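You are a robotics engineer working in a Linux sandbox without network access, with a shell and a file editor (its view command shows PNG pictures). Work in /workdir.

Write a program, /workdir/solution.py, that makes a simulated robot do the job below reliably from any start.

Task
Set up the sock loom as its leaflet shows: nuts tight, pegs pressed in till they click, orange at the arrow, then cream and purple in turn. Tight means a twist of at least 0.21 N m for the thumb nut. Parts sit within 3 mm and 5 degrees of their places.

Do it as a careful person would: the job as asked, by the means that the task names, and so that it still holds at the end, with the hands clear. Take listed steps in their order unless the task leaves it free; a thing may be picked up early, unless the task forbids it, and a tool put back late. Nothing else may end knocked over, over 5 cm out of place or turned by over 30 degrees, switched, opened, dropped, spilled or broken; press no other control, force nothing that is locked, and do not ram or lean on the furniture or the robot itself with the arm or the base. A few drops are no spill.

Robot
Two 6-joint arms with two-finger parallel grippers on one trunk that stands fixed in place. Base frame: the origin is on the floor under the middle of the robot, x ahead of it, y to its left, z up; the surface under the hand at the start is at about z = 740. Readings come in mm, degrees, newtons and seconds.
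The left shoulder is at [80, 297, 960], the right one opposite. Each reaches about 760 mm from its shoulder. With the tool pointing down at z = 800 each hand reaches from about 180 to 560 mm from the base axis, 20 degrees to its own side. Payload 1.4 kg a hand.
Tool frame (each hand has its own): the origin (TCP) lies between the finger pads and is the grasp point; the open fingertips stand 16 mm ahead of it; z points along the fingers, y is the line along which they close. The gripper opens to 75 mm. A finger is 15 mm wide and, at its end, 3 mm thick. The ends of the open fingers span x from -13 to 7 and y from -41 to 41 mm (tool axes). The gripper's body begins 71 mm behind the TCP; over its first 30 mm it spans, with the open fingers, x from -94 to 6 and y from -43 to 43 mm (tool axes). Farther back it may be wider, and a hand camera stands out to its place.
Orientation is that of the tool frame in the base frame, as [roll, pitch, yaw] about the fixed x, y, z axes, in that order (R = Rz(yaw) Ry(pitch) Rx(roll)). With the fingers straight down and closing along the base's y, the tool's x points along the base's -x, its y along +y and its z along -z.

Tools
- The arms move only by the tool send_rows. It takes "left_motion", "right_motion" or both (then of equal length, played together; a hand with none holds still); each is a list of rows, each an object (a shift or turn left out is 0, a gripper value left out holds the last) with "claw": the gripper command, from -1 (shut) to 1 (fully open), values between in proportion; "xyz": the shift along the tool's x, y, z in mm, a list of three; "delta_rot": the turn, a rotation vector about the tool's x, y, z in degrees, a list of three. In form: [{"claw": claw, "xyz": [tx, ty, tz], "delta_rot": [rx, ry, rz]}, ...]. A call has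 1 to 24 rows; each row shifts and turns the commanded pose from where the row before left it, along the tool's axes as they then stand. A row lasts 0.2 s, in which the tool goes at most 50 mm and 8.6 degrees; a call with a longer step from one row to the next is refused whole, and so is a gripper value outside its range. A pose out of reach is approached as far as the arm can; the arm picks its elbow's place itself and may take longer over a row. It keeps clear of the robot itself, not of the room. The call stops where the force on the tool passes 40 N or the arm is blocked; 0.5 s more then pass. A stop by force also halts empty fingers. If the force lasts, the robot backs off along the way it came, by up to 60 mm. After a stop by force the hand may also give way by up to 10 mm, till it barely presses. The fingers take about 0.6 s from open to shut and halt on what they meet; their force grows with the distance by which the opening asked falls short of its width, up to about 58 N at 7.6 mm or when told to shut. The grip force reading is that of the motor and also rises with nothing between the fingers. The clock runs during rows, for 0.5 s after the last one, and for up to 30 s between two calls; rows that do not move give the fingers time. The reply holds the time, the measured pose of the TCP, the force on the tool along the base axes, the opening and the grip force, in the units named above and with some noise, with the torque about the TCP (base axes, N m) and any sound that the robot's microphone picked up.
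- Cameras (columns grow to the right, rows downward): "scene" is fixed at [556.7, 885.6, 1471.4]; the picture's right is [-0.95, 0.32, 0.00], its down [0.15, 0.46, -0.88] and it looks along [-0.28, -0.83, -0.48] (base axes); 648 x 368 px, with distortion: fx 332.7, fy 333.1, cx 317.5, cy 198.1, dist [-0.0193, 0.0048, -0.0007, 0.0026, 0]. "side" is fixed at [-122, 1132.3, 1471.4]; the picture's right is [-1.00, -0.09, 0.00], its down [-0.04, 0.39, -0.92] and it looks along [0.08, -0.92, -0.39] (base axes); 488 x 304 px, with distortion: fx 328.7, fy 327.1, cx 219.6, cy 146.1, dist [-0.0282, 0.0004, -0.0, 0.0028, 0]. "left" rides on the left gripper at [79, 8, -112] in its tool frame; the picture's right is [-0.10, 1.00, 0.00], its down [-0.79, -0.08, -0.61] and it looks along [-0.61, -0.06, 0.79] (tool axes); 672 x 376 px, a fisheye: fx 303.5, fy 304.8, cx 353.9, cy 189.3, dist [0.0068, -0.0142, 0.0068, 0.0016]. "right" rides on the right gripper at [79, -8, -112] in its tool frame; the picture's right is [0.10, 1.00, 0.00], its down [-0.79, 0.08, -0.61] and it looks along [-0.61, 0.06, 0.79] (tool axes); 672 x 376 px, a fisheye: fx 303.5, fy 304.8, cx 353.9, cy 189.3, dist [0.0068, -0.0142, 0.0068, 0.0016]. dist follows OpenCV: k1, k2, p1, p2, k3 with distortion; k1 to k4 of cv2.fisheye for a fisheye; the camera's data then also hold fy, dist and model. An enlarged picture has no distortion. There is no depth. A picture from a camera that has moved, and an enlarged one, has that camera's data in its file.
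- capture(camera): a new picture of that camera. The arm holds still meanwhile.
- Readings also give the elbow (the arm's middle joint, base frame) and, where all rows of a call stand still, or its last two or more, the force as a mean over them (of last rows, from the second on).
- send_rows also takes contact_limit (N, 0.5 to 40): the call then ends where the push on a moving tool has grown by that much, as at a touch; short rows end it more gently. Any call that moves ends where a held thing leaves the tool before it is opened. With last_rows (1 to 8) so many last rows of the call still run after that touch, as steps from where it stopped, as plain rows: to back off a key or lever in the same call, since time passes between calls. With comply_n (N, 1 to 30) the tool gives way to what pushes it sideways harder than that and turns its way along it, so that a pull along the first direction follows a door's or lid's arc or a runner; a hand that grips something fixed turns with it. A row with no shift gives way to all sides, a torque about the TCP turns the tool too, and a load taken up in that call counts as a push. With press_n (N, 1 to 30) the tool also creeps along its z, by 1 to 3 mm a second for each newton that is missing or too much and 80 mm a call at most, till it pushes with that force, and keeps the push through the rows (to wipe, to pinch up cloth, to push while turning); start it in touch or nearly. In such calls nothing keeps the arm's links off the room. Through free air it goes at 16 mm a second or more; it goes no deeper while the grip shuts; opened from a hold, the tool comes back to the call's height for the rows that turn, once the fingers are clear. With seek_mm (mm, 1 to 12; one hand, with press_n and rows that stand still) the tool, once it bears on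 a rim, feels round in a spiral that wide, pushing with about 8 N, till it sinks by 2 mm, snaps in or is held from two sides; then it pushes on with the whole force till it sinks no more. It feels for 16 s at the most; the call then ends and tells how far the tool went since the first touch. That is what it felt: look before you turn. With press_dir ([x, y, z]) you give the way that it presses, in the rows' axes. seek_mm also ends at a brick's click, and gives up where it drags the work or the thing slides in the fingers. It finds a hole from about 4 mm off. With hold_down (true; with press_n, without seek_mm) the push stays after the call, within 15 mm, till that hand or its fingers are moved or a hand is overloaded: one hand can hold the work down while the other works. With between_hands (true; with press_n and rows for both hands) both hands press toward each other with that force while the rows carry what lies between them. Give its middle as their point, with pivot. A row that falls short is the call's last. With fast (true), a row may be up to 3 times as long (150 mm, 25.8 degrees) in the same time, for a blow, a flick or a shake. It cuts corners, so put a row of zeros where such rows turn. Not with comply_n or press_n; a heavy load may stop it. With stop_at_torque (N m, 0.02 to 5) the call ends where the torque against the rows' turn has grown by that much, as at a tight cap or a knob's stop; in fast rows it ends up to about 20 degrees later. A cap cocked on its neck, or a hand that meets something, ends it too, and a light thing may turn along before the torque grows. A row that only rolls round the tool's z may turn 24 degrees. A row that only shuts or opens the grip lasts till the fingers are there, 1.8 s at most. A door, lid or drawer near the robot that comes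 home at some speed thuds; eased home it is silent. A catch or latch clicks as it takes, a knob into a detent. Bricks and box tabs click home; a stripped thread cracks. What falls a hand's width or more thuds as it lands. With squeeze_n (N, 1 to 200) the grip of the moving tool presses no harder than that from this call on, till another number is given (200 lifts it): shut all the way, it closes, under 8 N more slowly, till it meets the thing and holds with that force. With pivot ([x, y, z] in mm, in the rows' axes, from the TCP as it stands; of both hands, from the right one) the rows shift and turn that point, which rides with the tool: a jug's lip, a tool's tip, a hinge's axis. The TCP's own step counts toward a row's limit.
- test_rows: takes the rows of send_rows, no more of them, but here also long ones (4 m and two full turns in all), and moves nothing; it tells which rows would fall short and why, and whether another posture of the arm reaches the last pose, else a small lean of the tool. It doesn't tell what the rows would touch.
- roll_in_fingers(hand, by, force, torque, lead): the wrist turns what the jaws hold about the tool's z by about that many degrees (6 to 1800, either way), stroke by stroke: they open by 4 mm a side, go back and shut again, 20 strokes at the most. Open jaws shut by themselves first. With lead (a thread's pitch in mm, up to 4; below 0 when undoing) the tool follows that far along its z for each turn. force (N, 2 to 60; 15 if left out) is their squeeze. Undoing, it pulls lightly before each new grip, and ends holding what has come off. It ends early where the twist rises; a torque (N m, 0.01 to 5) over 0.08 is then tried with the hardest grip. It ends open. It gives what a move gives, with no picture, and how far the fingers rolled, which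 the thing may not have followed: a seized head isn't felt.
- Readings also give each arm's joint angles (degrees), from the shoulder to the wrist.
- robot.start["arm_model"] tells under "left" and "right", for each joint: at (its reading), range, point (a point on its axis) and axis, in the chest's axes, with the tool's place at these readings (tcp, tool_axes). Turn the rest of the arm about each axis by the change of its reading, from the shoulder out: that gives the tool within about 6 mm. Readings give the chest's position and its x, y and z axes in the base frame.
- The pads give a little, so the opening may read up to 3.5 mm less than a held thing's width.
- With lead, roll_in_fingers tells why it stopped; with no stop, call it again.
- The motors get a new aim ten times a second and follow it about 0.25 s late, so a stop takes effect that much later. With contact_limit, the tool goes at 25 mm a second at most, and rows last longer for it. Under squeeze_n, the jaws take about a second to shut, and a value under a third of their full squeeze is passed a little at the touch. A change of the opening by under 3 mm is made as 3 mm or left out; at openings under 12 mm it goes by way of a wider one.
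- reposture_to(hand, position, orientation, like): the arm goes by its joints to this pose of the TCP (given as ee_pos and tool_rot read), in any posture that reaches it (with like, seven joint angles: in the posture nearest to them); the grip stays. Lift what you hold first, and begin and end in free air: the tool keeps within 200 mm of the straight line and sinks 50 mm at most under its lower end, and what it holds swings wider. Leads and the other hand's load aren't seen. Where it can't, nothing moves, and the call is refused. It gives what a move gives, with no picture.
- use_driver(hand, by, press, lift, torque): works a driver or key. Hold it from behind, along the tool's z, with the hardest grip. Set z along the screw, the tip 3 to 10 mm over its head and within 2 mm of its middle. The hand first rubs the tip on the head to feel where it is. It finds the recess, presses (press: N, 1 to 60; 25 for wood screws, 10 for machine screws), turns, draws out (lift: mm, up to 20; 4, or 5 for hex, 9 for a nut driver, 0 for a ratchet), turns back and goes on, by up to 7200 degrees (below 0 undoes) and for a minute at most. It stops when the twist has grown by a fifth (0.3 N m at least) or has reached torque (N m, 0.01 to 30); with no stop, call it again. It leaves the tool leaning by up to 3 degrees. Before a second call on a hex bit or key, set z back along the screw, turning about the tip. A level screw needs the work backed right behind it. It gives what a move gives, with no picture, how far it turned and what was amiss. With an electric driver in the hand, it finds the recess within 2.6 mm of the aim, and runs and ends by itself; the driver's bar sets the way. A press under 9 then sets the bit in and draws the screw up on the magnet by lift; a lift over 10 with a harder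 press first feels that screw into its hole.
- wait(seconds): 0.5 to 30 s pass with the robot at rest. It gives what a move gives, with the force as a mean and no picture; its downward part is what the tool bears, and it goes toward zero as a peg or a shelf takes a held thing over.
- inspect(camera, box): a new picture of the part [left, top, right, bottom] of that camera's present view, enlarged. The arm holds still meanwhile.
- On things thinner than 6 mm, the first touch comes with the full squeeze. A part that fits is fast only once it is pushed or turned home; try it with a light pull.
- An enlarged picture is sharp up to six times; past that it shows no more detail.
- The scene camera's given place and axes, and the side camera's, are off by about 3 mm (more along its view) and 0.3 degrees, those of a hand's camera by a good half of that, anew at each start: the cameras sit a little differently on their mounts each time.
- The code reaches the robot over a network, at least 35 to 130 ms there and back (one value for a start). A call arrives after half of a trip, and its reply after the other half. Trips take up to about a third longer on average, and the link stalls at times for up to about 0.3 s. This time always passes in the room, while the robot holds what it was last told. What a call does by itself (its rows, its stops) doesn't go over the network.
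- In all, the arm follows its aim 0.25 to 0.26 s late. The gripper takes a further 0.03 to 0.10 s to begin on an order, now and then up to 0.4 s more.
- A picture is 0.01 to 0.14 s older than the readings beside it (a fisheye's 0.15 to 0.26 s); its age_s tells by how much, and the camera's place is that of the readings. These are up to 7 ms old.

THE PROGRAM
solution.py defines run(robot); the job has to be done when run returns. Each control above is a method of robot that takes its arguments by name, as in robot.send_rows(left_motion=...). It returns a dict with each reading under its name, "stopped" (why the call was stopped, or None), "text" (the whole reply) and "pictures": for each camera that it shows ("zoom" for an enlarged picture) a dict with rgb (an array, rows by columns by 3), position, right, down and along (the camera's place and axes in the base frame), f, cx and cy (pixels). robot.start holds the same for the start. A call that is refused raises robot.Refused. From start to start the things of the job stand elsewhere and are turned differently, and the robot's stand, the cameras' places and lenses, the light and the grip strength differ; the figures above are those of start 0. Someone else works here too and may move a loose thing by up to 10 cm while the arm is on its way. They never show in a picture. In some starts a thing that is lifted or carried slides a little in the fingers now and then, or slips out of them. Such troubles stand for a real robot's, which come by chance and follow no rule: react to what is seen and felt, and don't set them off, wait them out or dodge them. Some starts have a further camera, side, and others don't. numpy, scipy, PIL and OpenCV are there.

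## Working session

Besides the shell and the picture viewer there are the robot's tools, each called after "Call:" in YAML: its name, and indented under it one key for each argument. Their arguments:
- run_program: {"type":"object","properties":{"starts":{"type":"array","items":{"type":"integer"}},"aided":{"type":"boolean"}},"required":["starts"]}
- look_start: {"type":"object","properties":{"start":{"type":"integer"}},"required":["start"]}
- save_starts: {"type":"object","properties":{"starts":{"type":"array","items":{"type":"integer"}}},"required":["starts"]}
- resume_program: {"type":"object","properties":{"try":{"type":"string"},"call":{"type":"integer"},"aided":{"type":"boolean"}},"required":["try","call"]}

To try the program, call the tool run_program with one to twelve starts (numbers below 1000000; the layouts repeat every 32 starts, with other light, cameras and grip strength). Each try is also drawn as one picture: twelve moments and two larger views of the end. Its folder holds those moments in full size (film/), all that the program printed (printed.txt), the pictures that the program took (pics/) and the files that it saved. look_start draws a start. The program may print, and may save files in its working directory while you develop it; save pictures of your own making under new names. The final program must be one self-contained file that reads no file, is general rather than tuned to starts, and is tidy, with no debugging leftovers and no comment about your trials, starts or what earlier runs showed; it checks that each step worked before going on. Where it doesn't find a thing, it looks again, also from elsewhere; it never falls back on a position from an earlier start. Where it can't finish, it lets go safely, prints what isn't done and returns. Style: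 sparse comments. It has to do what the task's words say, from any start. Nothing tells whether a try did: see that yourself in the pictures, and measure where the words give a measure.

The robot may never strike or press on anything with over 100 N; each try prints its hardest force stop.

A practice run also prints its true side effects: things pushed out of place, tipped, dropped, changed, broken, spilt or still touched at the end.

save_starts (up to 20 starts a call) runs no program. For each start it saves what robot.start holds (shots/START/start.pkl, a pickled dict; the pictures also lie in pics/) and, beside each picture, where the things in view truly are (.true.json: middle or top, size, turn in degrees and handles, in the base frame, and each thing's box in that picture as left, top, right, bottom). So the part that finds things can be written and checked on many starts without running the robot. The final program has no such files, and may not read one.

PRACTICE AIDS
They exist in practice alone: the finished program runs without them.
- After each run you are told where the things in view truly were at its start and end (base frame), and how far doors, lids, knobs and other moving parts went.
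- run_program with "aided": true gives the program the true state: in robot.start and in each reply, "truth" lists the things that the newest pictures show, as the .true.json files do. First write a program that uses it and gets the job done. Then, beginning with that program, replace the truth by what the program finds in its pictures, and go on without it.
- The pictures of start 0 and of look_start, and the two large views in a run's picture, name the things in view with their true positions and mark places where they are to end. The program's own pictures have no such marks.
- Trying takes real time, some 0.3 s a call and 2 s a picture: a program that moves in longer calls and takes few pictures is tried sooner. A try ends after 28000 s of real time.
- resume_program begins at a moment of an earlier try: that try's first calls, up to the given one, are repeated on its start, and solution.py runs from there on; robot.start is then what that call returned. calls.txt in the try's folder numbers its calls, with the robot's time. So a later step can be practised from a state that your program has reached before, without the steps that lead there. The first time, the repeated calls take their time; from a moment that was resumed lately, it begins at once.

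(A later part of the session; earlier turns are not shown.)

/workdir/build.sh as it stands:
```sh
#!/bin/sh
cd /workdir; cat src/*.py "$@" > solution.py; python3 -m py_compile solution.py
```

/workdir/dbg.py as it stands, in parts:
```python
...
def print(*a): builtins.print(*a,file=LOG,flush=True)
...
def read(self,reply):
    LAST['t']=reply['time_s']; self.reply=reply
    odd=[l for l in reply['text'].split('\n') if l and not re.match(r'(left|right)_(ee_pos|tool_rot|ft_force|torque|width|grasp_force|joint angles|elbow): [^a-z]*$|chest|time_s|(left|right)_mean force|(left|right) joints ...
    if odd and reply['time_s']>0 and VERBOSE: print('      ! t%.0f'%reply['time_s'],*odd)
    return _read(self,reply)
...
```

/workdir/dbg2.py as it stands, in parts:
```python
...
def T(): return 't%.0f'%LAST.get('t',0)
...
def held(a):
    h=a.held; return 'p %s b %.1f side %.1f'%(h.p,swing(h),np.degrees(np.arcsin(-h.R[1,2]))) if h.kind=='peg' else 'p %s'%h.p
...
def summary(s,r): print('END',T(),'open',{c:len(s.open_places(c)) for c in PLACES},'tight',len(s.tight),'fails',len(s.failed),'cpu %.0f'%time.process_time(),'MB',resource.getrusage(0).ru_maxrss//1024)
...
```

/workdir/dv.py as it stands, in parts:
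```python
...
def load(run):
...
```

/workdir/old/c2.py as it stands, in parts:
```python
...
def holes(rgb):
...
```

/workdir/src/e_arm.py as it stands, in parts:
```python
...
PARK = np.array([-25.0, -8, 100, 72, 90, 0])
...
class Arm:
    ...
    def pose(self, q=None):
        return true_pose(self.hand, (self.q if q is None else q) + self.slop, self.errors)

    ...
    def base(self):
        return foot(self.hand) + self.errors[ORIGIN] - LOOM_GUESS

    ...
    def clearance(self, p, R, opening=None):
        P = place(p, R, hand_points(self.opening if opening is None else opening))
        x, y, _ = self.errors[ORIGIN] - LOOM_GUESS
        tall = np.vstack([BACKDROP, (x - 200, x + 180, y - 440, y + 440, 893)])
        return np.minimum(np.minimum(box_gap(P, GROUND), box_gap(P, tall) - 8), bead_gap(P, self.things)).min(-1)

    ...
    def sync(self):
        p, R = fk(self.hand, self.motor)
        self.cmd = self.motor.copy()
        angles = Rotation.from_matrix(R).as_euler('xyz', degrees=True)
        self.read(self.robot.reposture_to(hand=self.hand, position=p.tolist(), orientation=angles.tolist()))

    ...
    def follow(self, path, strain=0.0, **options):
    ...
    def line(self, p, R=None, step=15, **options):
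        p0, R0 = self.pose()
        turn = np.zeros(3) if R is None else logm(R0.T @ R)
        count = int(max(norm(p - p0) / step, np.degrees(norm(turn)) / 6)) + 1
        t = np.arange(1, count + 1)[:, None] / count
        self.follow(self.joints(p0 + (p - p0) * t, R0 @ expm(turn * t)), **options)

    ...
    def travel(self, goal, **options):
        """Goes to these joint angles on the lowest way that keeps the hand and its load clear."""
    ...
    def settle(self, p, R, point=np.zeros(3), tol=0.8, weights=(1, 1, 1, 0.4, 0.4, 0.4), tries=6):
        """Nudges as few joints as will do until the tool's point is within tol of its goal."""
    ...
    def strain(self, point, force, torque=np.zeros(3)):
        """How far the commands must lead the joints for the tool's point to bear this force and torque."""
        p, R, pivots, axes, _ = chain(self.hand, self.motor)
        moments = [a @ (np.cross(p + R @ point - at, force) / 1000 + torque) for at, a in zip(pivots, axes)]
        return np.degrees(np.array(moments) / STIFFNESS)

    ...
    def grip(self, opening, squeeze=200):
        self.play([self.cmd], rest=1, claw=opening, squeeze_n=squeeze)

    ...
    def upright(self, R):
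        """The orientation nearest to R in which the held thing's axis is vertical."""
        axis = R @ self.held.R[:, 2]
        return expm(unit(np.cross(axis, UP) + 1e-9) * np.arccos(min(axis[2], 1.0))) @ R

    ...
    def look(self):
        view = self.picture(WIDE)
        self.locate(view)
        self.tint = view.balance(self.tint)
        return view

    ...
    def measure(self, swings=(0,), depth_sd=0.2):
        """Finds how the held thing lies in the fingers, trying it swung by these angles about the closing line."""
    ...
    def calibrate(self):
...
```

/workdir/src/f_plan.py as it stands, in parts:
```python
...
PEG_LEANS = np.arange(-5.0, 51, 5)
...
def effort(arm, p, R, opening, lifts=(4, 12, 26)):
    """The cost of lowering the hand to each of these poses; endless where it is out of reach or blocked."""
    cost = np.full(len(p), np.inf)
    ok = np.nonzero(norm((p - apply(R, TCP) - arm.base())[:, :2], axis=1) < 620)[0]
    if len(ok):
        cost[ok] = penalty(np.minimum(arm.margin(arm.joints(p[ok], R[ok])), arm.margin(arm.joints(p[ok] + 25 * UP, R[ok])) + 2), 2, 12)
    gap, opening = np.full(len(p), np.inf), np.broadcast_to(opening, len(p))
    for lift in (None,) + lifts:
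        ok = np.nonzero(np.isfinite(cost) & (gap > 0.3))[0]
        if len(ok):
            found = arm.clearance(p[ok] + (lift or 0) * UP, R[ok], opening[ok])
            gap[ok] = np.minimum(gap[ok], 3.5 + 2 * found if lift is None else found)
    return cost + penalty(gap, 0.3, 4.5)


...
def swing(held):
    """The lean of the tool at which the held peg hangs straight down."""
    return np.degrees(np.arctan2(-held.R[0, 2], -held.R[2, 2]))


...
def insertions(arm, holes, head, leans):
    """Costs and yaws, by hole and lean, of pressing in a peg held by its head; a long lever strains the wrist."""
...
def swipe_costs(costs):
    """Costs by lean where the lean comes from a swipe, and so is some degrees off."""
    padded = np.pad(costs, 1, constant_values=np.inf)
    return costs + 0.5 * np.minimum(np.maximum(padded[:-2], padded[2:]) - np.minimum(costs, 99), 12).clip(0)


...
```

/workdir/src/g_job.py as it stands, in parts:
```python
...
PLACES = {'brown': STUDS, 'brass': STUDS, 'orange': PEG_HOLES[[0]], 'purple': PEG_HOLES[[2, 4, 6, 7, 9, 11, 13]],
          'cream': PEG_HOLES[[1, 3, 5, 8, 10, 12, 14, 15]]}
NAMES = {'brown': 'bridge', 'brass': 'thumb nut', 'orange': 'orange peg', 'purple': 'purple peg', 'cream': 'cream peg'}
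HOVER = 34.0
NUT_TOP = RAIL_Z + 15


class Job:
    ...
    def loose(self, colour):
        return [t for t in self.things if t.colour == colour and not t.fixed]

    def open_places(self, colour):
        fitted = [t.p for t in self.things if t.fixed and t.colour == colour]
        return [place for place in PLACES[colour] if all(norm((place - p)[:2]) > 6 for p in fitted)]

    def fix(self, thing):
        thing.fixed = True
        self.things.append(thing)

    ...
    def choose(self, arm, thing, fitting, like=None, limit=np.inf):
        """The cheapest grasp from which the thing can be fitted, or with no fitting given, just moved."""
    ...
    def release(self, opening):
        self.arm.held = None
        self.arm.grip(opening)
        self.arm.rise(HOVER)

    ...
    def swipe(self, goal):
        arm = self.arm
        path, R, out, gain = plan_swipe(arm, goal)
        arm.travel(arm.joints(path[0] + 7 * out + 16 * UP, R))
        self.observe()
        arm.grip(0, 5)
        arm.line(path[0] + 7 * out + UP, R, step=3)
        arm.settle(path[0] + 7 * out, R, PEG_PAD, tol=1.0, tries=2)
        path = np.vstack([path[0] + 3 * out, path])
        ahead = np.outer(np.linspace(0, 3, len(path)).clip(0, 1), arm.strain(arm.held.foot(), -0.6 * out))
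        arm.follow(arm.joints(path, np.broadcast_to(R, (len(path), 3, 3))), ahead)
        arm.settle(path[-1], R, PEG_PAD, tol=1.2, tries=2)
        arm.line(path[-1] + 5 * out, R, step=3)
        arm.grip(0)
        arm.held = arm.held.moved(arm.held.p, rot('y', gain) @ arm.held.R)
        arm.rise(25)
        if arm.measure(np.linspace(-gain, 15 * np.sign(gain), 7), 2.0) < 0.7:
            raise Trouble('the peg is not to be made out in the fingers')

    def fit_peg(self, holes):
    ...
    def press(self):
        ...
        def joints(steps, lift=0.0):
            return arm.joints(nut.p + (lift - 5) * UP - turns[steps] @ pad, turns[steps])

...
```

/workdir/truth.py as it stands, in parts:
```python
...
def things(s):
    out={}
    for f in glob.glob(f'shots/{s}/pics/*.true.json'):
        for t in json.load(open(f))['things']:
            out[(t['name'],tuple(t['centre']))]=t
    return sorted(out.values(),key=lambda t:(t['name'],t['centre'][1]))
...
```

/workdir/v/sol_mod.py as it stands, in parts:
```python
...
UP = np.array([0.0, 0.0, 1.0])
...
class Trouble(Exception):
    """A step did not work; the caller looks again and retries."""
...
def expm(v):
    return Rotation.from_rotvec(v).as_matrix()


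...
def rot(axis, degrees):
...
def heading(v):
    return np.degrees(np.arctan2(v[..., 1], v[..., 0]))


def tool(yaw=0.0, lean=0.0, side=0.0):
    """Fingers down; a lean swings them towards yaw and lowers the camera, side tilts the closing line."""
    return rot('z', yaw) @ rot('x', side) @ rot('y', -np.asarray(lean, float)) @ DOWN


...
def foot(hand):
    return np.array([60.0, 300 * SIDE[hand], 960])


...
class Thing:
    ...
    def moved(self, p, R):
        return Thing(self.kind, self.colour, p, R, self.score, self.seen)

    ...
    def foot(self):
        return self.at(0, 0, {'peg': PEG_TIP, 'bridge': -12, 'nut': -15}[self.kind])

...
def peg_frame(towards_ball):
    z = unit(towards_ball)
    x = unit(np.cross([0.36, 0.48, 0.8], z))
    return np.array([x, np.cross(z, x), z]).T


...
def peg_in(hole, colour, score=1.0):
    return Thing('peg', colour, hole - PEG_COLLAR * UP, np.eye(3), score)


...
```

```bash
cd /workdir && python3 - <<'E'
def sub(f,a,b):
    s=open(f).read(); assert s.count(a)==1,(f,a); open(f,'w').write(s.replace(a,b))
sub('src/g_job.py','''< 0.7:
            raise Trouble('the peg is not to be made out in the fingers')''','''< 0.7:
            if not swing(arm.held) - gain < END_ON + 10:
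                raise Trouble('the peg is not to be made out in the fingers')
            arm.held = arm.held.moved(arm.held.p, rot('y', END_ON - swing(arm.held)) @ arm.held.R)''')
sub('src/g_job.py','HOVER = 34.0\n','HOVER = 34.0\nEND_ON = -36.0  # the swing at which a held peg hides behind its head\n')
# chunk the clearance so that memory stays small
sub('src/f_plan.py','''        if len(ok):
            found = arm.clearance(p[ok] + (lift or 0) * UP, R[ok], opening[ok])
            gap[ok] = np.minimum(gap[ok], 3.5 + 2 * found if lift is None else found)''','''        for some in np.split(ok, range(150, len(ok), 150)) if len(ok) else ():
            found = arm.clearance(p[some] + (lift or 0) * UP, R[some], opening[some])
            gap[some] = np.minimum(gap[some], 3.5 + 2 * found if lift is None else found)''')
s=open('src/f_plan.py').read().replace('for some in np.split','for k in np.split').replace('[some]','[k]'); open('src/f_plan.py','w').write(s)
E
cat > x10.py <<'E'
# ---- entry experiment
REC=[]
def stage(arm,rec,name,hole,yaw):
    r=arm.reply;h=arm.hand
    rec[name]=dict(tip=rot('z',-yaw)@(arm.tip()-hole),lead=arm.cmd-arm.motor,motor=arm.motor.copy(),F=rot('z',-yaw)@np.array(r[h+'_ft_force']),axis=rot('z',-yaw)@arm.pose()[1]@arm.held.R[:,2],heard=arm.heard,t=r['time_s'])
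def entry(job,hole,yaw,variant):
    arm=job.arm; rec=dict(variant=variant,hole=hole,yaw=yaw,b=swing(arm.held),held=(arm.held.p,arm.held.R),radial=heading(hole-arm.base()))
    S=lambda n:stage(arm,rec,n,hole,yaw)
    out,across,_=rot('z',yaw).T
    R,tip,t=arm.upright(tool(yaw,swing(arm.held))),arm.held.foot(),np.linspace(0,1,5)[1:,None]
    tilt,ahead={0:(8,2),1:(12,3),2:(0,0),3:(9,1)}[variant]
    leaning=expm(-across*np.radians(tilt)*(1-np.vstack([0,t])))@R
    start=hole+ahead*out-leaning[0]@tip
    arm.heard=''
    try:
        arm.line(start+3*UP,leaning[0],step=5); S('near')
        arm.settle(start+3*UP,leaning[0],tip,tol=0.7,weights=(1,1,0.5,0.3,0.3,0.1),tries=4); S('hover')
        if variant==0:
            arm.line(start-2*UP,leaning[0],step=2); S('landed')
            arm.follow(arm.joints(start-2*UP-t*(6*out+2*UP),leaning[[0]*4]),arm.strain(tip,-2*UP)); S('dragged')
            arm.follow(arm.joints(hole-(4+3*t)*UP-(4-3*t)*out-leaning[1:]@tip,leaning[1:]),arm.strain(tip,-2*UP))
        elif variant==1:
            arm.line(start-1.2*UP,leaning[0],step=2); S('landed')
            u=np.linspace(0,1,8)[1:,None]
            arm.follow(arm.joints(start-1.2*UP-u*(13*out+1.0*UP),leaning[[0]*7])); S('dragged')
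            arm.follow(arm.joints(hole-(2.5+4*t)*UP-(9-8*t)*out-leaning[1:]@tip,leaning[1:]),arm.strain(tip,-2*UP))
        elif variant==2:
            arm.line(start-0.5*UP,leaning[0],step=2); S('landed')
            r=arm.robot.send_rows(**{arm.hand+'_motion':[{}]*10},press_n=7,seek_mm=4,press_dir=(arm.pose()[1].T@-UP).tolist())
            arm.cmd=None; arm.read(r); arm.cmd=arm.motor.copy(); S('dragged'); arm.sync()
        else:
            arm.line(start-2*UP,leaning[0],step=2); S('landed')
            u=np.linspace(0,1,17)[1:,None]; a=2*np.pi*1.25*u; size=np.radians(tilt)*np.minimum(1,3*(1-u))
            Rs=expm(size*(-across*np.cos(a)+out*np.sin(a)))@R
            P=hole+ahead*(1-u)*out-(2+4*u)*UP-Rs@tip
            arm.follow(arm.joints(P[:8],Rs[:8]),arm.strain(tip,-1*UP)); S('dragged')
            arm.follow(arm.joints(P[8:],Rs[8:]),arm.strain(tip,-2*UP))
        S('end'); v=arm.look(); S('seen'); rec['view']=v.n
    except Trouble as e:
        rec['trouble']=str(e); arm.sync(); S('seen')
    with open('rec.pkl','ab') as fh: pickle.dump(rec,fh)
    print('  V%d'%variant,hole[:2],'b %.0f'%rec['b'],*['%s %s'%(k,rec[k]['tip']) for k in ('hover','landed','dragged','end','seen') if k in rec],arm.heard,rec.get('trouble',''))
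    return rec
def above(job,hole):
    arm=job.arm
    cost,yaw=insertions(arm,[hole],arm.held.p,[swing(arm.held)])
    if not np.isfinite(cost.min()): return None
    yaw=yaw.flat[0]; R=arm.upright(tool(yaw,swing(arm.held)))
    arm.travel(arm.joints(hole+15*UP-R@arm.held.foot(),R)); arm.look(); arm.measure(); return yaw
def out_again(arm,hole,h=12): arm.line(arm.pose()[0]+(hole[2]+h-arm.tip()[2])*UP,step=4)
def fit_peg(job,holes):
    arm=job.arm
    for swipes in range(4):
        cost,yaw=insertions(arm,holes,arm.held.p,[swing(arm.held)])
        swiped=swipe_costs(insertions(arm,holes,arm.held.p,PEG_LEANS)[0].min(0))
        if cost.min()<swiped.min()+4+3*swipes or not np.isfinite(swiped.min()): break
        job.swipe(PEG_LEANS[swiped.argmin()])
    arm.grip(0); job.count+=1
    if job.count<=3:
        c=insertions(arm,PLACES['purple'],arm.held.p,[swing(arm.held)])[0][:,0]
        for k in job.rng.permutation(np.argsort(c)[:4])[:2]:
            for variant in job.rng.permutation(4):
                hole=PLACES['purple'][k]; yaw=above(job,hole)
                if yaw is None: break
                entry(job,hole,yaw,variant); out_again(arm,hole)
    c=insertions(arm,holes,arm.held.p,[swing(arm.held)])[0][:,0]
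    order=np.argsort(c+job.rng.uniform(0,4,len(c)))[:2]
    for k in order:
        hole=holes[k]
        for attempt in range(6):
            yaw=above(job,hole)
            if yaw is None: break
            rec=entry(job,hole,yaw,(0,3,1)[attempt%3]); tip=rec['seen']['tip']
            if tip[2]<-1.8 and norm(tip[:2])<5.5: break
            out_again(arm,hole)
        else: continue
        if yaw is None: continue
        for again in range(2):
            ok=job.press()
            if 'snap' in arm.heard: break
            p,R=arm.pose(); z=arm.tip()[2]-hole[2]
            arm.line(p+(-1.5-z)*UP,R,step=2); print('   NOSNAP pulled',arm.tip()-hole,np.array(arm.reply[arm.hand+'_ft_force']),arm.heard)
            arm.line(p+(-7-z)*UP,R,step=2); print('   back in',arm.tip()-hole,np.array(arm.reply[arm.hand+'_ft_force']),arm.heard)
        if 'snap' in arm.heard or (k==order[-1] and ok):
            job.fix(peg_in(hole,'cream')); return job.release(25)
        out_again(arm,hole)
    raise Trouble('no go')
Job.fit_peg=fit_peg
def run(robot):
    job=Job(robot); job.count=0; job.rng=np.random.default_rng(int(robot.start['left_ee_pos'][0]*10))
    job.arms=job.arms[1:]; arm=job.arm; arm.sync(); arm.calibrate()
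    PLACES['cream']=PLACES['cream'][:6]
    job.attempt(job.survey,-1)
    while LAST['t']<1000 and job.open_places('cream') and job.loose('cream') and len(job.failed)<8:
        job.attempt(job.advance,'cream',job.open_places('cream'))
    arm.travel(PARK); summary(job,None)
E
./build.sh dbg.py dbg2.py x10.py; cat > t3.py <<'E'
from t1 import *
import resource
j=job((440,-90))
rng=np.random.default_rng(0)
for i in range(16): j.things.append(S.Thing('peg','cream',[rng.uniform(-190,100),rng.uniform(-400,400),757.5],S.peg_frame(S.rot('z',rng.uniform(0,360))[:,0])))
t=time.time()
for th in j.things[:4]:
    g=j.choose(j.arms[1],th,None); print(g.cost)
print(time.time()-t,resource.getrusage(0).ru_maxrss//1024)
E
python3 t3.py
```

```text
inf
1.3249296050793908
inf
inf
0.5839347839355469 110
```

Call:
run_program:
  starts: [0,32,3,6,9,12,8,37]

```text
start 0: the program ran to its end; ended at 1035 s after 625 calls; force stops 0; side effects: none; picture: runs/025_start0/film.png
truly, at the start (base frame, mm): loom bridge middle [257.0, 87.0, 757.0], turned 77.0 degrees; loom bridge middle [305.0, -237.0, 757.0], turned -90.0 degrees; thumb nut middle [315.0, -50.0, 758.0], turned -90.0 degrees; thumb nut middle [299.0, -102.0, 758.0], turned 110.0 degrees; loom peg middle [375.0, 328.0, 754.0], turned 88.0 degrees; loom peg middle [421.0, -482.0, 758.0], turned 11.0 degrees; loom peg middle [309.0, 139.0, 758.0], turned -177.0 degrees; loom peg middle [290.0, -312.0, 758.0], turned 176.0 degrees; loom peg middle [340.0, 268.0, 758.0], turned 76.0 degrees; loom peg middle [310.0, -447.0, 758.0], turned -99.0 degrees; loom peg middle [352.0, 151.0, 758.0], turned 109.0 degrees; loom peg middle [338.0, -336.0, 758.0], turned -95.0 degrees; loom peg middle [431.0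, 185.0, 779.0], turned -90.0 degrees; loom peg middle [431.0, -365.0, 779.0], turned -90.0 degrees; loom peg middle [459.0, 291.0, 758.0], turned 96.0 degrees; loom peg middle [460.0, -458.0, 758.0], turned 142.0 degrees
truly, at the end (base frame, mm): loom bridge middle [257.0, 87.0, 757.0], turned 77.0 degrees; loom bridge middle [305.0, -237.0, 757.0], turned -90.0 degrees; thumb nut middle [315.0, -50.0, 758.0], turned -90.0 degrees; thumb nut middle [299.0, -102.0, 758.0], turned 110.0 degrees; loom peg middle [375.0, 328.0, 753.0], turned 93.0 degrees; loom peg middle [474.0, -91.0, 787.0], turned 43.0 degrees; loom peg middle [309.0, 139.0, 758.0], turned -177.0 degrees; loom peg middle [473.0, -151.0, 788.0], turned 6.0 degrees; loom peg middle [340.0, 268.0, 758.0], turned 76.0 degrees; loom peg middle [331.0, -462.0, 759.0], turned 121.0 degrees; loom peg middle [352.0, 151.0, 758.0], turned 109.0 degrees; loom peg middle [338.0, -336.0, 758.0], turned -95.0 degrees; loom peg middle [431.0, 185.0, 779.0], turned -90.0 degrees; loom peg middle [408.0, -91.0, 787.0], turned 48.0 degrees; loom peg middle [459.0, 291.0, 758.0], turned 96.0 degrees; loom peg middle [408.0, -151.0, 787.0], turned 38.0 degrees

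start 32: the program ran to its end; ended at 1006 s after 629 calls; force stops 0; side effects: none; picture: runs/025_start32/film.png
truly, at the start (base frame, mm): loom bridge middle [257.0, 87.0, 757.0], turned 77.0 degrees; loom bridge middle [305.0, -237.0, 757.0], turned -90.0 degrees; thumb nut middle [315.0, -50.0, 758.0], turned -90.0 degrees; thumb nut middle [299.0, -102.0, 758.0], turned 110.0 degrees; loom peg middle [375.0, 328.0, 754.0], turned 88.0 degrees; loom peg middle [421.0, -482.0, 758.0], turned 11.0 degrees; loom peg middle [309.0, 139.0, 758.0], turned -177.0 degrees; loom peg middle [290.0, -312.0, 758.0], turned 176.0 degrees; loom peg middle [340.0, 268.0, 758.0], turned 76.0 degrees; loom peg middle [310.0, -447.0, 758.0], turned -99.0 degrees; loom peg middle [352.0, 151.0, 758.0], turned 109.0 degrees; loom peg middle [338.0, -336.0, 758.0], turned -95.0 degrees; loom peg middle [431.0, 185.0, 779.0], turned -90.0 degrees; loom peg middle [431.0, -365.0, 779.0], turned -90.0 degrees; loom peg middle [459.0, 291.0, 758.0], turned 96.0 degrees; loom peg middle [460.0, -458.0, 758.0], turned 142.0 degrees
truly, at the end (base frame, mm): loom bridge middle [257.0, 87.0, 757.0], turned 77.0 degrees; loom bridge middle [305.0, -237.0, 757.0], turned -90.0 degrees; thumb nut middle [315.0, -50.0, 758.0], turned -90.0 degrees; thumb nut middle [299.0, -102.0, 758.0], turned 110.0 degrees; loom peg middle [375.0, 328.0, 753.0], turned 93.0 degrees; loom peg middle [407.0, -31.0, 787.0], turned 55.0 degrees; loom peg middle [309.0, 139.0, 758.0], turned -177.0 degrees; loom peg middle [406.0, -91.0, 787.0], turned 16.0 degrees; loom peg middle [340.0, 268.0, 758.0], turned 76.0 degrees; loom peg middle [406.0, -151.0, 787.0], turned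 -140.0 degrees; loom peg middle [352.0, 151.0, 758.0], turned 109.0 degrees; loom peg middle [338.0, -336.0, 758.0], turned -95.0 degrees; loom peg middle [431.0, 185.0, 779.0], turned -90.0 degrees; loom peg middle [473.0, -91.0, 787.0], turned 41.0 degrees; loom peg middle [459.0, 291.0, 758.0], turned 96.0 degrees; loom peg middle [473.0, -31.0, 787.0], turned 47.0 degrees

start 3: the program ran to its end; ended at 1095 s after 636 calls; force stops 1, the hardest at 69 N; side effects: none; picture: runs/025_start3/film.png
truly, at the start (base frame, mm): loom bridge middle [328.0, 120.0, 753.0], turned 93.0 degrees; loom bridge middle [411.0, -373.0, 757.0], turned 25.0 degrees; thumb nut middle [448.0, -139.0, 758.0], turned 80.0 degrees; thumb nut middle [446.0, -234.0, 758.0], turned -163.0 degrees; loom peg middle [523.0, 211.0, 758.0], turned 56.0 degrees; loom peg middle [506.0, -610.0, 753.0], turned -167.0 degrees; loom peg middle [395.0, 85.0, 779.0], turned -90.0 degrees; loom peg middle [410.0, -435.0, 758.0], turned -91.0 degrees; loom peg middle [450.0, 228.0, 754.0], turned 156.0 degrees; loom peg middle [415.0, -550.0, 758.0], turned -118.0 degrees; loom peg middle [463.0, 85.0, 779.0], turned -90.0 degrees; loom peg middle [463.0, -465.0, 779.0], turned -90.0 degrees; loom peg middle [481.0, 52.0, 758.0], turned -105.0 degrees; loom peg middle [551.0, -432.0, 758.0], turned -100.0 degrees; loom peg middle [557.0, 189.0, 758.0], turned -171.0 degrees; loom peg middle [565.0, -510.0, 779.0], turned -90.0 degrees
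truly, at the end (base frame, mm): loom bridge middle [328.0, 120.0, 753.0], turned 92.0 degrees; loom bridge middle [412.0, -373.0, 757.0], turned 25.0 degrees; thumb nut middle [448.0, -139.0, 758.0], turned 80.0 degrees; thumb nut middle [446.0, -234.0, 758.0], turned -163.0 degrees; loom peg middle [523.0, 211.0, 758.0], turned 56.0 degrees; loom peg middle [506.0, -610.0, 753.0], turned -167.0 degrees; loom peg middle [395.0, 85.0, 779.0], turned -90.0 degrees; loom peg middle [410.0, -435.0, 758.0], turned -92.0 degrees; loom peg middle [451.0, 229.0, 754.0], turned 153.0 degrees; loom peg middle [416.0, -550.0, 758.0], turned -118.0 degrees; loom peg middle [463.0, 85.0, 779.0], turned -90.0 degrees; loom peg middle [435.0, -33.0, 759.0], turned 31.0 degrees; loom peg middle [481.0, 52.0, 758.0], turned -105.0 degrees; loom peg middle [551.0, -432.0, 758.0], turned -100.0 degrees; loom peg middle [557.0, 189.0, 758.0], turned -171.0 degrees; loom peg middle [507.0, -250.0, 787.0], turned -39.0 degrees

start 6: the program ran to its end; ended at 910 s after 575 calls; force stops 0; side effects: none; picture: runs/025_start6/film.png
truly, at the start (base frame, mm): loom bridge middle [255.0, 62.0, 757.0], turned -90.0 degrees; loom bridge middle [501.0, -222.0, 757.0], turned -108.0 degrees; thumb nut middle [265.0, -50.0, 758.0], turned -90.0 degrees; thumb nut middle [252.0, -146.0, 758.0], turned -43.0 degrees; loom peg middle [361.0, 340.0, 747.0], turned 79.0 degrees; loom peg middle [382.0, -547.0, 747.0], turned -65.0 degrees; loom peg middle [210.0, 213.0, 758.0], turned -166.0 degrees; loom peg middle [245.0, -365.0, 779.0], turned -90.0 degrees; loom peg middle [287.0, 303.0, 758.0], turned -9.0 degrees; loom peg middle [241.0, -535.0, 747.0],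 turned 89.0 degrees; loom peg middle [313.0, 185.0, 779.0], turned -90.0 degrees; loom peg middle [306.0, -335.0, 758.0], turned -90.0 degrees; loom peg middle [381.0, 185.0, 779.0], turned -90.0 degrees; loom peg middle [381.0, -365.0, 779.0], turned -90.0 degrees; loom peg middle [466.0, 296.0, 758.0], turned -105.0 degrees; loom peg middle [430.0, -483.0, 758.0], turned -112.0 degrees
truly, at the end (base frame, mm): loom bridge middle [255.0, 62.0, 757.0], turned -90.0 degrees; loom bridge middle [501.0, -222.0, 757.0], turned -108.0 degrees; thumb nut middle [265.0, -50.0, 758.0], turned -90.0 degrees; thumb nut middle [252.0, -146.0, 758.0], turned -43.0 degrees; loom peg middle [361.0, 340.0, 747.0], turned 79.0 degrees; loom peg middle [357.0, -151.0, 787.0], turned -109.0 degrees; loom peg middle [210.0, 213.0, 758.0], turned -166.0 degrees; loom peg middle [423.0, -91.0, 787.0], turned -26.0 degrees; loom peg middle [287.0, 303.0, 758.0], turned -9.0 degrees; loom peg middle [356.0, -91.0, 787.0], turned -158.0 degrees; loom peg middle [313.0, 185.0, 779.0], turned -90.0 degrees; loom peg middle [306.0, -335.0, 758.0], turned -90.0 degrees; loom peg middle [381.0, 185.0, 779.0], turned -90.0 degrees; loom peg middle [423.0, -31.0, 787.0], turned 50.0 degrees; loom peg middle [467.0, 296.0, 758.0], turned -105.0 degrees; loom peg middle [423.0, -151.0, 787.0], turned -142.0 degrees

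start 9: the program ran to its end; ended at 1057 s after 689 calls; force stops 1, the hardest at 126 N; side effects: none; picture: runs/025_start9/film.png
truly, at the start (base frame, mm): loom bridge middle [386.0, 120.0, 756.0], turned -104.0 degrees; loom bridge middle [684.0, -95.0, 757.0], turned -93.0 degrees; thumb nut middle [460.0, 50.0, 758.0], turned -54.0 degrees; thumb nut middle [432.0, -39.0, 758.0], turned -171.0 degrees; loom peg middle [581.0, 323.0, 758.0], turned -145.0 degrees; loom peg middle [547.0, -360.0, 779.0], turned -90.0 degrees; loom peg middle [482.0, 182.0, 758.0], turned 27.0 degrees; loom peg middle [445.0, -315.0, 779.0], turned -90.0 degrees; loom peg middle [459.0, 327.0, 758.0], turned 151.0 degrees; loom peg middle [487.0, -392.0, 758.0], turned -99.0 degrees; loom peg middle [520.0, 189.0, 758.0], turned 151.0 degrees; loom peg middle [513.0, -315.0, 779.0], turned -90.0 degrees; loom peg middle [578.0, 193.0, 758.0], turned 142.0 degrees; loom peg middle [560.0, -275.0, 758.0], turned -141.0 degrees; loom peg middle [642.0, 312.0, 758.0], turned -87.0 degrees; loom peg middle [563.0, -424.0, 758.0], turned 126.0 degrees
truly, at the end (base frame, mm): loom bridge middle [385.0, 120.0, 756.0], turned -103.0 degrees; loom bridge middle [684.0, -95.0, 757.0], turned -93.0 degrees; thumb nut middle [460.0, 50.0, 758.0], turned -54.0 degrees; thumb nut middle [432.0, -39.0, 758.0], turned -171.0 degrees; loom peg middle [581.0, 323.0, 758.0], turned -145.0 degrees; loom peg middle [557.0, -100.0, 787.0], turned 7.0 degrees; loom peg middle [483.0, 182.0, 758.0], turned 27.0 degrees; loom peg middle [557.0, 20.0, 787.0], turned -162.0 degrees; loom peg middle [459.0, 327.0, 758.0], turned 151.0 degrees; loom peg middle [487.0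, -392.0, 758.0], turned -99.0 degrees; loom peg middle [520.0, 189.0, 758.0], turned 151.0 degrees; loom peg middle [557.0, -40.0, 787.0], turned 34.0 degrees; loom peg middle [578.0, 193.0, 758.0], turned 142.0 degrees; loom peg middle [559.0, -276.0, 758.0], turned -130.0 degrees; loom peg middle [642.0, 312.0, 758.0], turned -87.0 degrees; loom peg middle [623.0, -100.0, 787.0], turned -173.0 degrees

start 12: the program ran to its end; ended at 1088 s after 647 calls; force stops 0; side effects: none; picture: runs/025_start12/film.png
truly, at the start (base frame, mm): loom bridge middle [277.0, -54.0, 757.0], turned 39.0 degrees; loom bridge middle [541.0, -261.0, 757.0], turned 95.0 degrees; thumb nut middle [347.0, -214.0, 758.0], turned -89.0 degrees; thumb nut middle [301.0, -234.0, 758.0], turned -78.0 degrees; loom peg middle [387.0, 112.0, 758.0], turned 100.0 degrees; loom peg middle [383.0, -607.0, 758.0], turned -132.0 degrees; loom peg middle [264.0, 53.0, 758.0], turned -176.0 degrees; loom peg middle [290.0, -479.0, 758.0], turned -114.0 degrees; loom peg middle [324.0, 134.0, 758.0], turned -137.0 degrees; loom peg middle [308.0, -597.0, 758.0], turned 80.0 degrees; loom peg middle [444.0, -20.0, 762.0], turned 6.0 degrees; loom peg middle [363.0, -515.0, 779.0], turned -90.0 degrees; loom peg middle [477.0, -4.0, 758.0], turned -120.0 degrees; loom peg middle [456.0, -476.0, 758.0], turned 107.0 degrees; loom peg middle [471.0, 112.0, 758.0], turned 89.0 degrees; loom peg middle [458.0, -630.0, 758.0], turned -116.0 degrees
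truly, at the end (base frame, mm): loom bridge middle [277.0, -54.0, 757.0], turned 39.0 degrees; loom bridge middle [541.0, -261.0, 757.0], turned 95.0 degrees; thumb nut middle [350.0, -215.0, 758.0], turned -96.0 degrees; thumb nut middle [301.0, -234.0, 758.0], turned -78.0 degrees; loom peg middle [387.0, 112.0, 758.0], turned 100.0 degrees; loom peg middle [383.0, -607.0, 758.0], turned -132.0 degrees; loom peg middle [264.0, 53.0, 758.0], turned -176.0 degrees; loom peg middle [290.0, -479.0, 758.0], turned -114.0 degrees; loom peg middle [324.0, 134.0, 758.0], turned -137.0 degrees; loom peg middle [308.0, -597.0, 758.0], turned 80.0 degrees; loom peg middle [443.0, -20.0, 762.0], turned 6.0 degrees; loom peg middle [338.0, -429.0, 759.0], turned 164.0 degrees; loom peg middle [477.0, -4.0, 758.0], turned -120.0 degrees; loom peg middle [456.0, -476.0, 758.0], turned 107.0 degrees; loom peg middle [471.0, 112.0, 758.0], turned 89.0 degrees; loom peg middle [449.0, -329.0, 760.0], turned 8.0 degrees

start 8: the program ran to its end; ended at 1018 s after 633 calls; force stops 0; side effects: none; picture: runs/025_start8/film.png
truly, at the start (base frame, mm): loom bridge middle [367.0, 70.0, 757.0], turned 166.0 degrees; loom bridge middle [382.0, -234.0, 757.0], turned 37.0 degrees; thumb nut middle [398.0, -24.0, 758.0], turned 42.0 degrees; thumb nut middle [406.0, -109.0, 758.0], turned -60.0 degrees; loom peg middle [523.0, 337.0, 747.0], turned 80.0 degrees; loom peg middle [472.0, -454.0, 758.0], turned -139.0 degrees; loom peg middle [445.0, 150.0, 758.0], turned -84.0 degrees; loom peg middle [430.0, -325.0, 758.0], turned 128.0 degrees; loom peg middle [353.0, 242.0, 758.0], turned 152.0 degrees; loom peg middle [376.0, -490.0, 758.0], turned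 110.0 degrees; loom peg middle [463.0, 185.0, 779.0], turned -90.0 degrees; loom peg middle [463.0, -365.0, 779.0], turned -90.0 degrees; loom peg middle [543.0, 154.0, 758.0], turned -94.0 degrees; loom peg middle [531.0, -365.0, 779.0], turned -90.0 degrees; loom peg middle [547.0, 288.0, 758.0], turned 167.0 degrees; loom peg middle [616.0, -452.0, 758.0], turned -132.0 degrees
truly, at the end (base frame, mm): loom bridge middle [361.0, 71.0, 757.0], turned 170.0 degrees; loom bridge middle [383.0, -234.0, 757.0], turned 37.0 degrees; thumb nut middle [398.0, -24.0, 758.0], turned 42.0 degrees; thumb nut middle [406.0, -109.0, 758.0], turned -60.0 degrees; loom peg middle [523.0, 337.0, 747.0], turned 80.0 degrees; loom peg middle [472.0, -454.0, 758.0], turned -139.0 degrees; loom peg middle [441.0, 155.0, 758.0], turned 84.0 degrees; loom peg middle [17.0, -217.0, 82.0], turned 130.0 degrees; loom peg middle [353.0, 242.0, 758.0], turned 152.0 degrees; loom peg middle [105.0, -231.0, 82.0], turned 136.0 degrees; loom peg middle [463.0, 185.0, 779.0], turned -90.0 degrees; loom peg middle [577.0, -19.0, 759.0], turned -131.0 degrees; loom peg middle [543.0, 154.0, 758.0], turned -94.0 degrees; loom peg middle [64.0, -179.0, 82.0], turned -13.0 degrees; loom peg middle [547.0, 288.0, 758.0], turned 167.0 degrees; loom peg middle [616.0, -452.0, 758.0], turned -132.0 degrees

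start 37: the program crashed; ended at 846 s after 566 calls; force stops 0; side effects: none; picture: runs/025_start37/film.png
truly, at the start (base frame, mm): loom bridge middle [380.0, 74.0, 757.0], turned -168.0 degrees; loom bridge middle [405.0, -188.0, 757.0], turned -90.0 degrees; thumb nut middle [415.0, 0.0, 758.0], turned -90.0 degrees; thumb nut middle [415.0, -80.0, 758.0], turned -90.0 degrees; loom peg middle [447.0, 321.0, 758.0], turned -124.0 degrees; loom peg middle [496.0, -440.0, 758.0], turned -105.0 degrees; loom peg middle [432.0, 196.0, 758.0], turned -121.0 degrees; loom peg middle [428.0, -278.0, 758.0], turned -107.0 degrees; loom peg middle [416.0, 317.0, 758.0], turned -115.0 degrees; loom peg middle [430.0, -462.0, 747.0], turned -90.0 degrees; loom peg middle [509.0, 200.0, 758.0], turned -84.0 degrees; loom peg middle [463.0, -315.0, 779.0], turned -90.0 degrees; loom peg middle [576.0, 195.0, 758.0], turned 62.0 degrees; loom peg middle [531.0, -315.0, 779.0], turned -90.0 degrees; loom peg middle [565.0, 280.0, 779.0], turned -90.0 degrees; loom peg middle [589.0, -459.0, 753.0], turned -55.0 degrees
truly, at the end (base frame, mm): loom bridge middle [380.0, 74.0, 757.0], turned -168.0 degrees; loom bridge middle [405.0, -188.0, 757.0], turned -90.0 degrees; thumb nut middle [415.0, 0.0, 758.0], turned -90.0 degrees; thumb nut middle [415.0, -80.0, 758.0], turned -90.0 degrees; loom peg middle [447.0, 321.0, 758.0], turned -124.0 degrees; loom peg middle [440.0, 70.0, 764.0], turned 141.0 degrees; loom peg middle [432.0, 196.0, 758.0], turned -121.0 degrees; loom peg middle [428.0, -278.0, 758.0], turned -107.0 degrees; loom peg middle [416.0, 317.0, 758.0], turned -115.0 degrees; loom peg middle [430.0, -462.0, 747.0], turned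 -90.0 degrees; loom peg middle [509.0, 200.0, 758.0], turned -84.0 degrees; loom peg middle [507.0, -41.0, 787.0], turned 109.0 degrees; loom peg middle [576.0, 195.0, 758.0], turned 62.0 degrees; loom peg middle [507.0, -101.0, 787.0], turned 39.0 degrees; loom peg middle [565.0, 280.0, 779.0], turned -90.0 degrees; loom peg middle [589.0, -461.0, 753.0], turned -53.0 degrees
ion.py", line 1695, in g
    try: r=f(self,*a,**k)
           ~^^^^^^^^^^^^^
  File "solution.py", line 795, in follow
    self.play(commands, learn=not np.any(strain), **options)
    ~~~~~~~~~^^^^^^^^^^^^^^^^^^^^^^^^^^^^^^^^^^^^^^^^^^^^^^^
  File "solution.py", line 783, in play
    raise Trouble('the arm fell short of its aim')
<run_path>.Trouble: the arm fell short of its aim

During handling of the above exception, another exception occurred:

Traceback (most recent call last):
  File "solution.py", line 1823, in run
    job.attempt(job.advance,'cream',job.open_places('cream'))
    ~~~~~~~~~~~^^^^^^^^^^^^^^^^^^^^^^^^^^^^^^^^^^^^^^^^^^^^^^
  File "solution.py", line 1617, in attempt
    return self.recover()
           ~~~~~~~~~~~~^^
  File "solution.py", line 1695, in g
    try: r=f(self,*a,**k)
           ~^^^^^^^^^^^^^
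  File "solution.py", line 1605, in recover
    self.release(arm.opening + 10 if arm.opening < 30 else arm.opening)
    ~~~~~~~~~~~~^^^^^^^^^^^^^^^^^^^^^^^^^^^^^^^^^^^^^^^^^^^^^^^^^^^^^^^
  File "solution.py", line 1416, in release
    self.arm.rise(HOVER)
    ~~~~~~~~~~~~~^^^^^^^
  File "solution.py", line 870, in rise
    self.line(self.pose()[0] + height * UP, step=step)
    ~~~~~~~~~^^^^^^^^^^^^^^^^^^^^^^^^^^^^^^^^^^^^^^^^^
  File "solution.py", line 802, in line
    self.follow(self.joints(p0 + (p - p0) * t, R0 @ expm(turn * t)), **options)
    ~~~~~~~~~~~^^^^^^^^^^^^^^^^^^^^^^^^^^^^^^^^^^^^^^^^^^^^^^^^^^^^^^^^^^^^^^^^
  File "solution.py", line 1695, in g
    try: r=f(self,*a,**k)
           ~^^^^^^^^^^^^^
  File "solution.py", line 795, in follow
    self.play(commands, learn=not np.any(strain), **options)
    ~~~~~~~~~^^^^^^^^^^^^^^^^^^^^^^^^^^^^^^^^^^^^^^^^^^^^^^^
  File "solution.py", line 782, in play
    self.sync()
    ~~~~~~~~~^^
  File "solution.py", line 760, in sync
    self.read(self.robot.reposture_to(hand=self.hand, position=p.tolist(), orientation=angles.tolist()))
              ~~~~~~~~~~~~~~~~~~~~~~~^^^^^^^^^^^^^^^^^^^^^^^^^^^^^^^^^^^^^^^^^^^^^^^^^^^^^^^^^^^^^^^^^^
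Refused: it found no way there; nothing moved
```

```bash
cd /workdir
cat > an1.py <<'E'
import pickle,glob,numpy as np,collections,sys
np.set_printoptions(precision=1,suppress=True,linewidth=170)
def recs(pat):
    out=[]
    for f in sorted(glob.glob('/workdir/runs/%s/rec.pkl'%pat)):
        fh=open(f,'rb')
        while True:
            try: r=pickle.load(fh); r['run']=f.split('/')[-2]; out.append(r)
            except EOFError: break
    return out
if __name__=='__main__':
    R=recs(sys.argv[1])
    for run in sorted({r['run'] for r in R}):
        row=[]
        for v in sorted({r['variant'] for r in R}):
            X=[r for r in R if r['run']==run and r['variant']==v]
            row.append('V%d %d/%d'%(v,sum(r['seen']['tip'][2]<-2 and np.hypot(*r['seen']['tip'][:2])<4 for r in X),len(X)))
        print(run,*row,'b',np.percentile([r['b'] for r in R if r['run']==run],[0,50,100]))
E
python3 an1.py '025*'; for s in 0 32 3 6 9 12 8 37; do echo == $s; grep -c 'heard: snap$' runs/025_start$s/log.txt;  grep -E 'Trouble|NOSNAP|END' runs/025_start$s/log.txt | cut -c1-110 | head -12; done
```

```text
025_start0 V0 11/13 V1 1/6 V2 3/6 V3 5/7 b [-1.1  9.2 13.9]
025_start12 V0 10/12 V1 2/6 V2 2/6 V3 5/7 b [-28.6   5.9  10.5]
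025_start3 V0 3/11 V1 0/9 V2 0/5 V3 2/9 b [ 0.8 25.3 43.3]
025_start32 V0 11/13 V1 0/6 V2 3/6 V3 7/7 b [-7.2 10.7 24.7]
025_start37 V0 5/11 V1 2/8 V2 1/4 V3 3/8 b [ 8.5 24.2 24.8]
025_start6 V0 12/12 V1 1/6 V2 4/6 V3 6/6 b [ 5.4 10.3 30.3]
025_start8 V0 9/11 V1 1/4 V2 4/4 V3 4/6 b [ 8.7 12.7 21. ]
025_start9 V0 8/12 V1 1/3 V2 2/3 V3 2/5 b [19.9 20.7 45. ]
== 0
4
   NOSNAP pulled [ 0.3 -0.1 -5. ] [ 0.2 -0.6 -3.4] 
   NOSNAP pulled [ 1.2  0.2 -0.1] [ 2.9  1.1 -2.1] 
   NOSNAP pulled [ 0.8  0.8 -1.8] [-0.2 -0.9 -3.1] 
   NOSNAP pulled [ 1.  -0.  -2.1] [ 1.1 -0.3 -3.3] 
Trouble: the arm fell short of its aim
Trouble: the arm fell short of its aim
END t1035 open {'brown': 2, 'brass': 2, 'orange': 1, 'purple': 7, 'cream': 1} tight 0 fails 2 cpu 42 MB 318
== 32
5
   NOSNAP pulled [-0.5 -0.3 -5.3] [ 0.6 -0.2 -2.7] 
   NOSNAP pulled [ 0.5 -0.  -3.5] [-0.2 -0.1 -2.9] 
   NOSNAP pulled [2.6 1.3 0.6] [ 0.  -0.7 -2.2] 
   NOSNAP pulled [-53.7 -20.   -4.2] [-0.9  0.4 -3.5] 
END t1006 open {'brown': 2, 'brass': 2, 'orange': 1, 'purple': 7, 'cream': 0} tight 0 fails 0 cpu 40 MB 332
== 3
1
Trouble: no go
Trouble: stopped in row 7 (right hand): the held thing left the tool; the commanded pose is now the measured o
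Trouble: stopped in row 3 (right hand): the force on the tool passed its limit at 69 N (the readings are from 
Trouble: no go
END t1095 open {'brown': 2, 'brass': 2, 'orange': 1, 'purple': 7, 'cream': 5} tight 0 fails 4 cpu 54 MB 355
== 6
6
END t910 open {'brown': 2, 'brass': 2, 'orange': 1, 'purple': 7, 'cream': 0} tight 0 fails 0 cpu 41 MB 331
== 9
0
   NOSNAP pulled [ 1.5  1.2 -2.1] [ 0.   0.  -3.4] 
   NOSNAP pulled [2.4 1.4 0.8] [ 2.6  1.4 -2.2] 
   NOSNAP pulled [ 1.5  2.1 -6.8] [ 1.1  0.8 -2.9] 
   NOSNAP pulled [ 2.9  1.4 -5.3] [ 1.2  0.2 -3.4] 
   NOSNAP pulled [-5.1 -3.4 -3.4] [-5.5 -2.1 -1.8] 
Trouble: stopped in row 3 (right hand): the force on the tool passed its limit at 126 N (the readings are from
   NOSNAP pulled [ 2.7 -2.3 -4.9] [ 0.7 -0.3 -2.5] 
   NOSNAP pulled [ 1.9 -5.3 -4.9] [ 0.  -0.1 -3.3] 
Trouble: no go
Trouble: the fingers do not get down
Trouble: stopped in row 3 (right hand): the arm was blocked; the commanded pose is now the measured one
END t1057 open {'brown': 2, 'brass': 2, 'orange': 1, 'purple': 7, 'cream': 1} tight 0 fails 4 cpu 58 MB 312
== 12
0
   NOSNAP pulled [ 0.   0.3 -4. ] [ 0.  -0.3 -3.1] 
   NOSNAP pulled [ 0.4  0.2 -2.7] [ 0.1  0.1 -3.3] 
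   NOSNAP pulled [1.6 1.1 0.5] [ 2.4  0.7 -1.7] 
   NOSNAP pulled [ 1.7  0.2 -0.5] [-0.3  0.3  1.1] 
Trouble: no go
   NOSNAP pulled [ 9.6 15.3 -1.3] [-0.1 -0.3 -3.3] 
   NOSNAP pulled [10.4 29.5 -1.1] [ 1.2  0.9 -2.9] 
   NOSNAP pulled [ 13.  -14.5  -3.7] [-0.5 -0.2 -3.4] 
   NOSNAP pulled [ 22.6 -26.3  -2.2] [-0.7 -0.1 -2.8] 
   NOSNAP pulled [-0.6  1.1 -1. ] [-0.8  0.2 -2.2] 
   NOSNAP pulled [ 0.2 -0.3 -2.5] [-0.3 -0.5 -2.9] 
   NOSNAP pulled [ 1.7 -0.7 -0.2] [ 0.3 -0.1 -3.5] 
== 8
3
   NOSNAP pulled [ 0.7  0.9 -3.8] [ 0.9  0.1 -3.9] 
   NOSNAP pulled [ 1.1  0.8 -4.2] [ 0.7 -0.8 -2.3] 
   NOSNAP pulled [ 2.   0.1 -2.5] [ 3.9  2.2 -3.3] 
   NOSNAP pulled [ 1.5  0.4 -4.2] [-0.1 -0.1 -4. ] 
Trouble: the cream peg cannot be taken as planned
   NOSNAP pulled [-1.  -1.6 -7. ] [-0.5  0.1 -4.3] 
   NOSNAP pulled [-1.1 -0.6 -5.3] [ 4.1 -0.2 -4.7] 
Trouble: no go
Trouble: stopped in row 13 (right hand): the held thing left the tool; the commanded pose is now the measured 
Trouble: stopped in row 6 (right hand): the held thing left the tool; the commanded pose is now the measured o
   NOSNAP pulled [-13.3  -6.3  -1.9] [-0.3 -0.6 -3.3] 
   NOSNAP pulled [-34.1 -13.   -4.5] [ 0.3  0.  -3.4] 
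== 37
1
   NOSNAP pulled [1.2 0.1 1.3] [ 6.   3.  -1.2] 
   NOSNAP pulled [-1.2 -1.1 -0.7] [-5.6 -2.7 -0.3] 
   NOSNAP pulled [-1.  -0.8 -1.3] [-6.5 -3.7 -1.4] 
   NOSNAP pulled [ 0.3 -1.  -1. ] [-4.9 -3.7 -0.1] 
Trouble: no go
Trouble: the fingers do not get down
Trouble: the arm fell short of its aim
Trouble: the arm fell short of its aim
Trouble: the arm fell short of its aim
Trouble: the arm fell short of its aim
Trouble: the arm fell short of its aim
Trouble: the arm fell short of its aim
```

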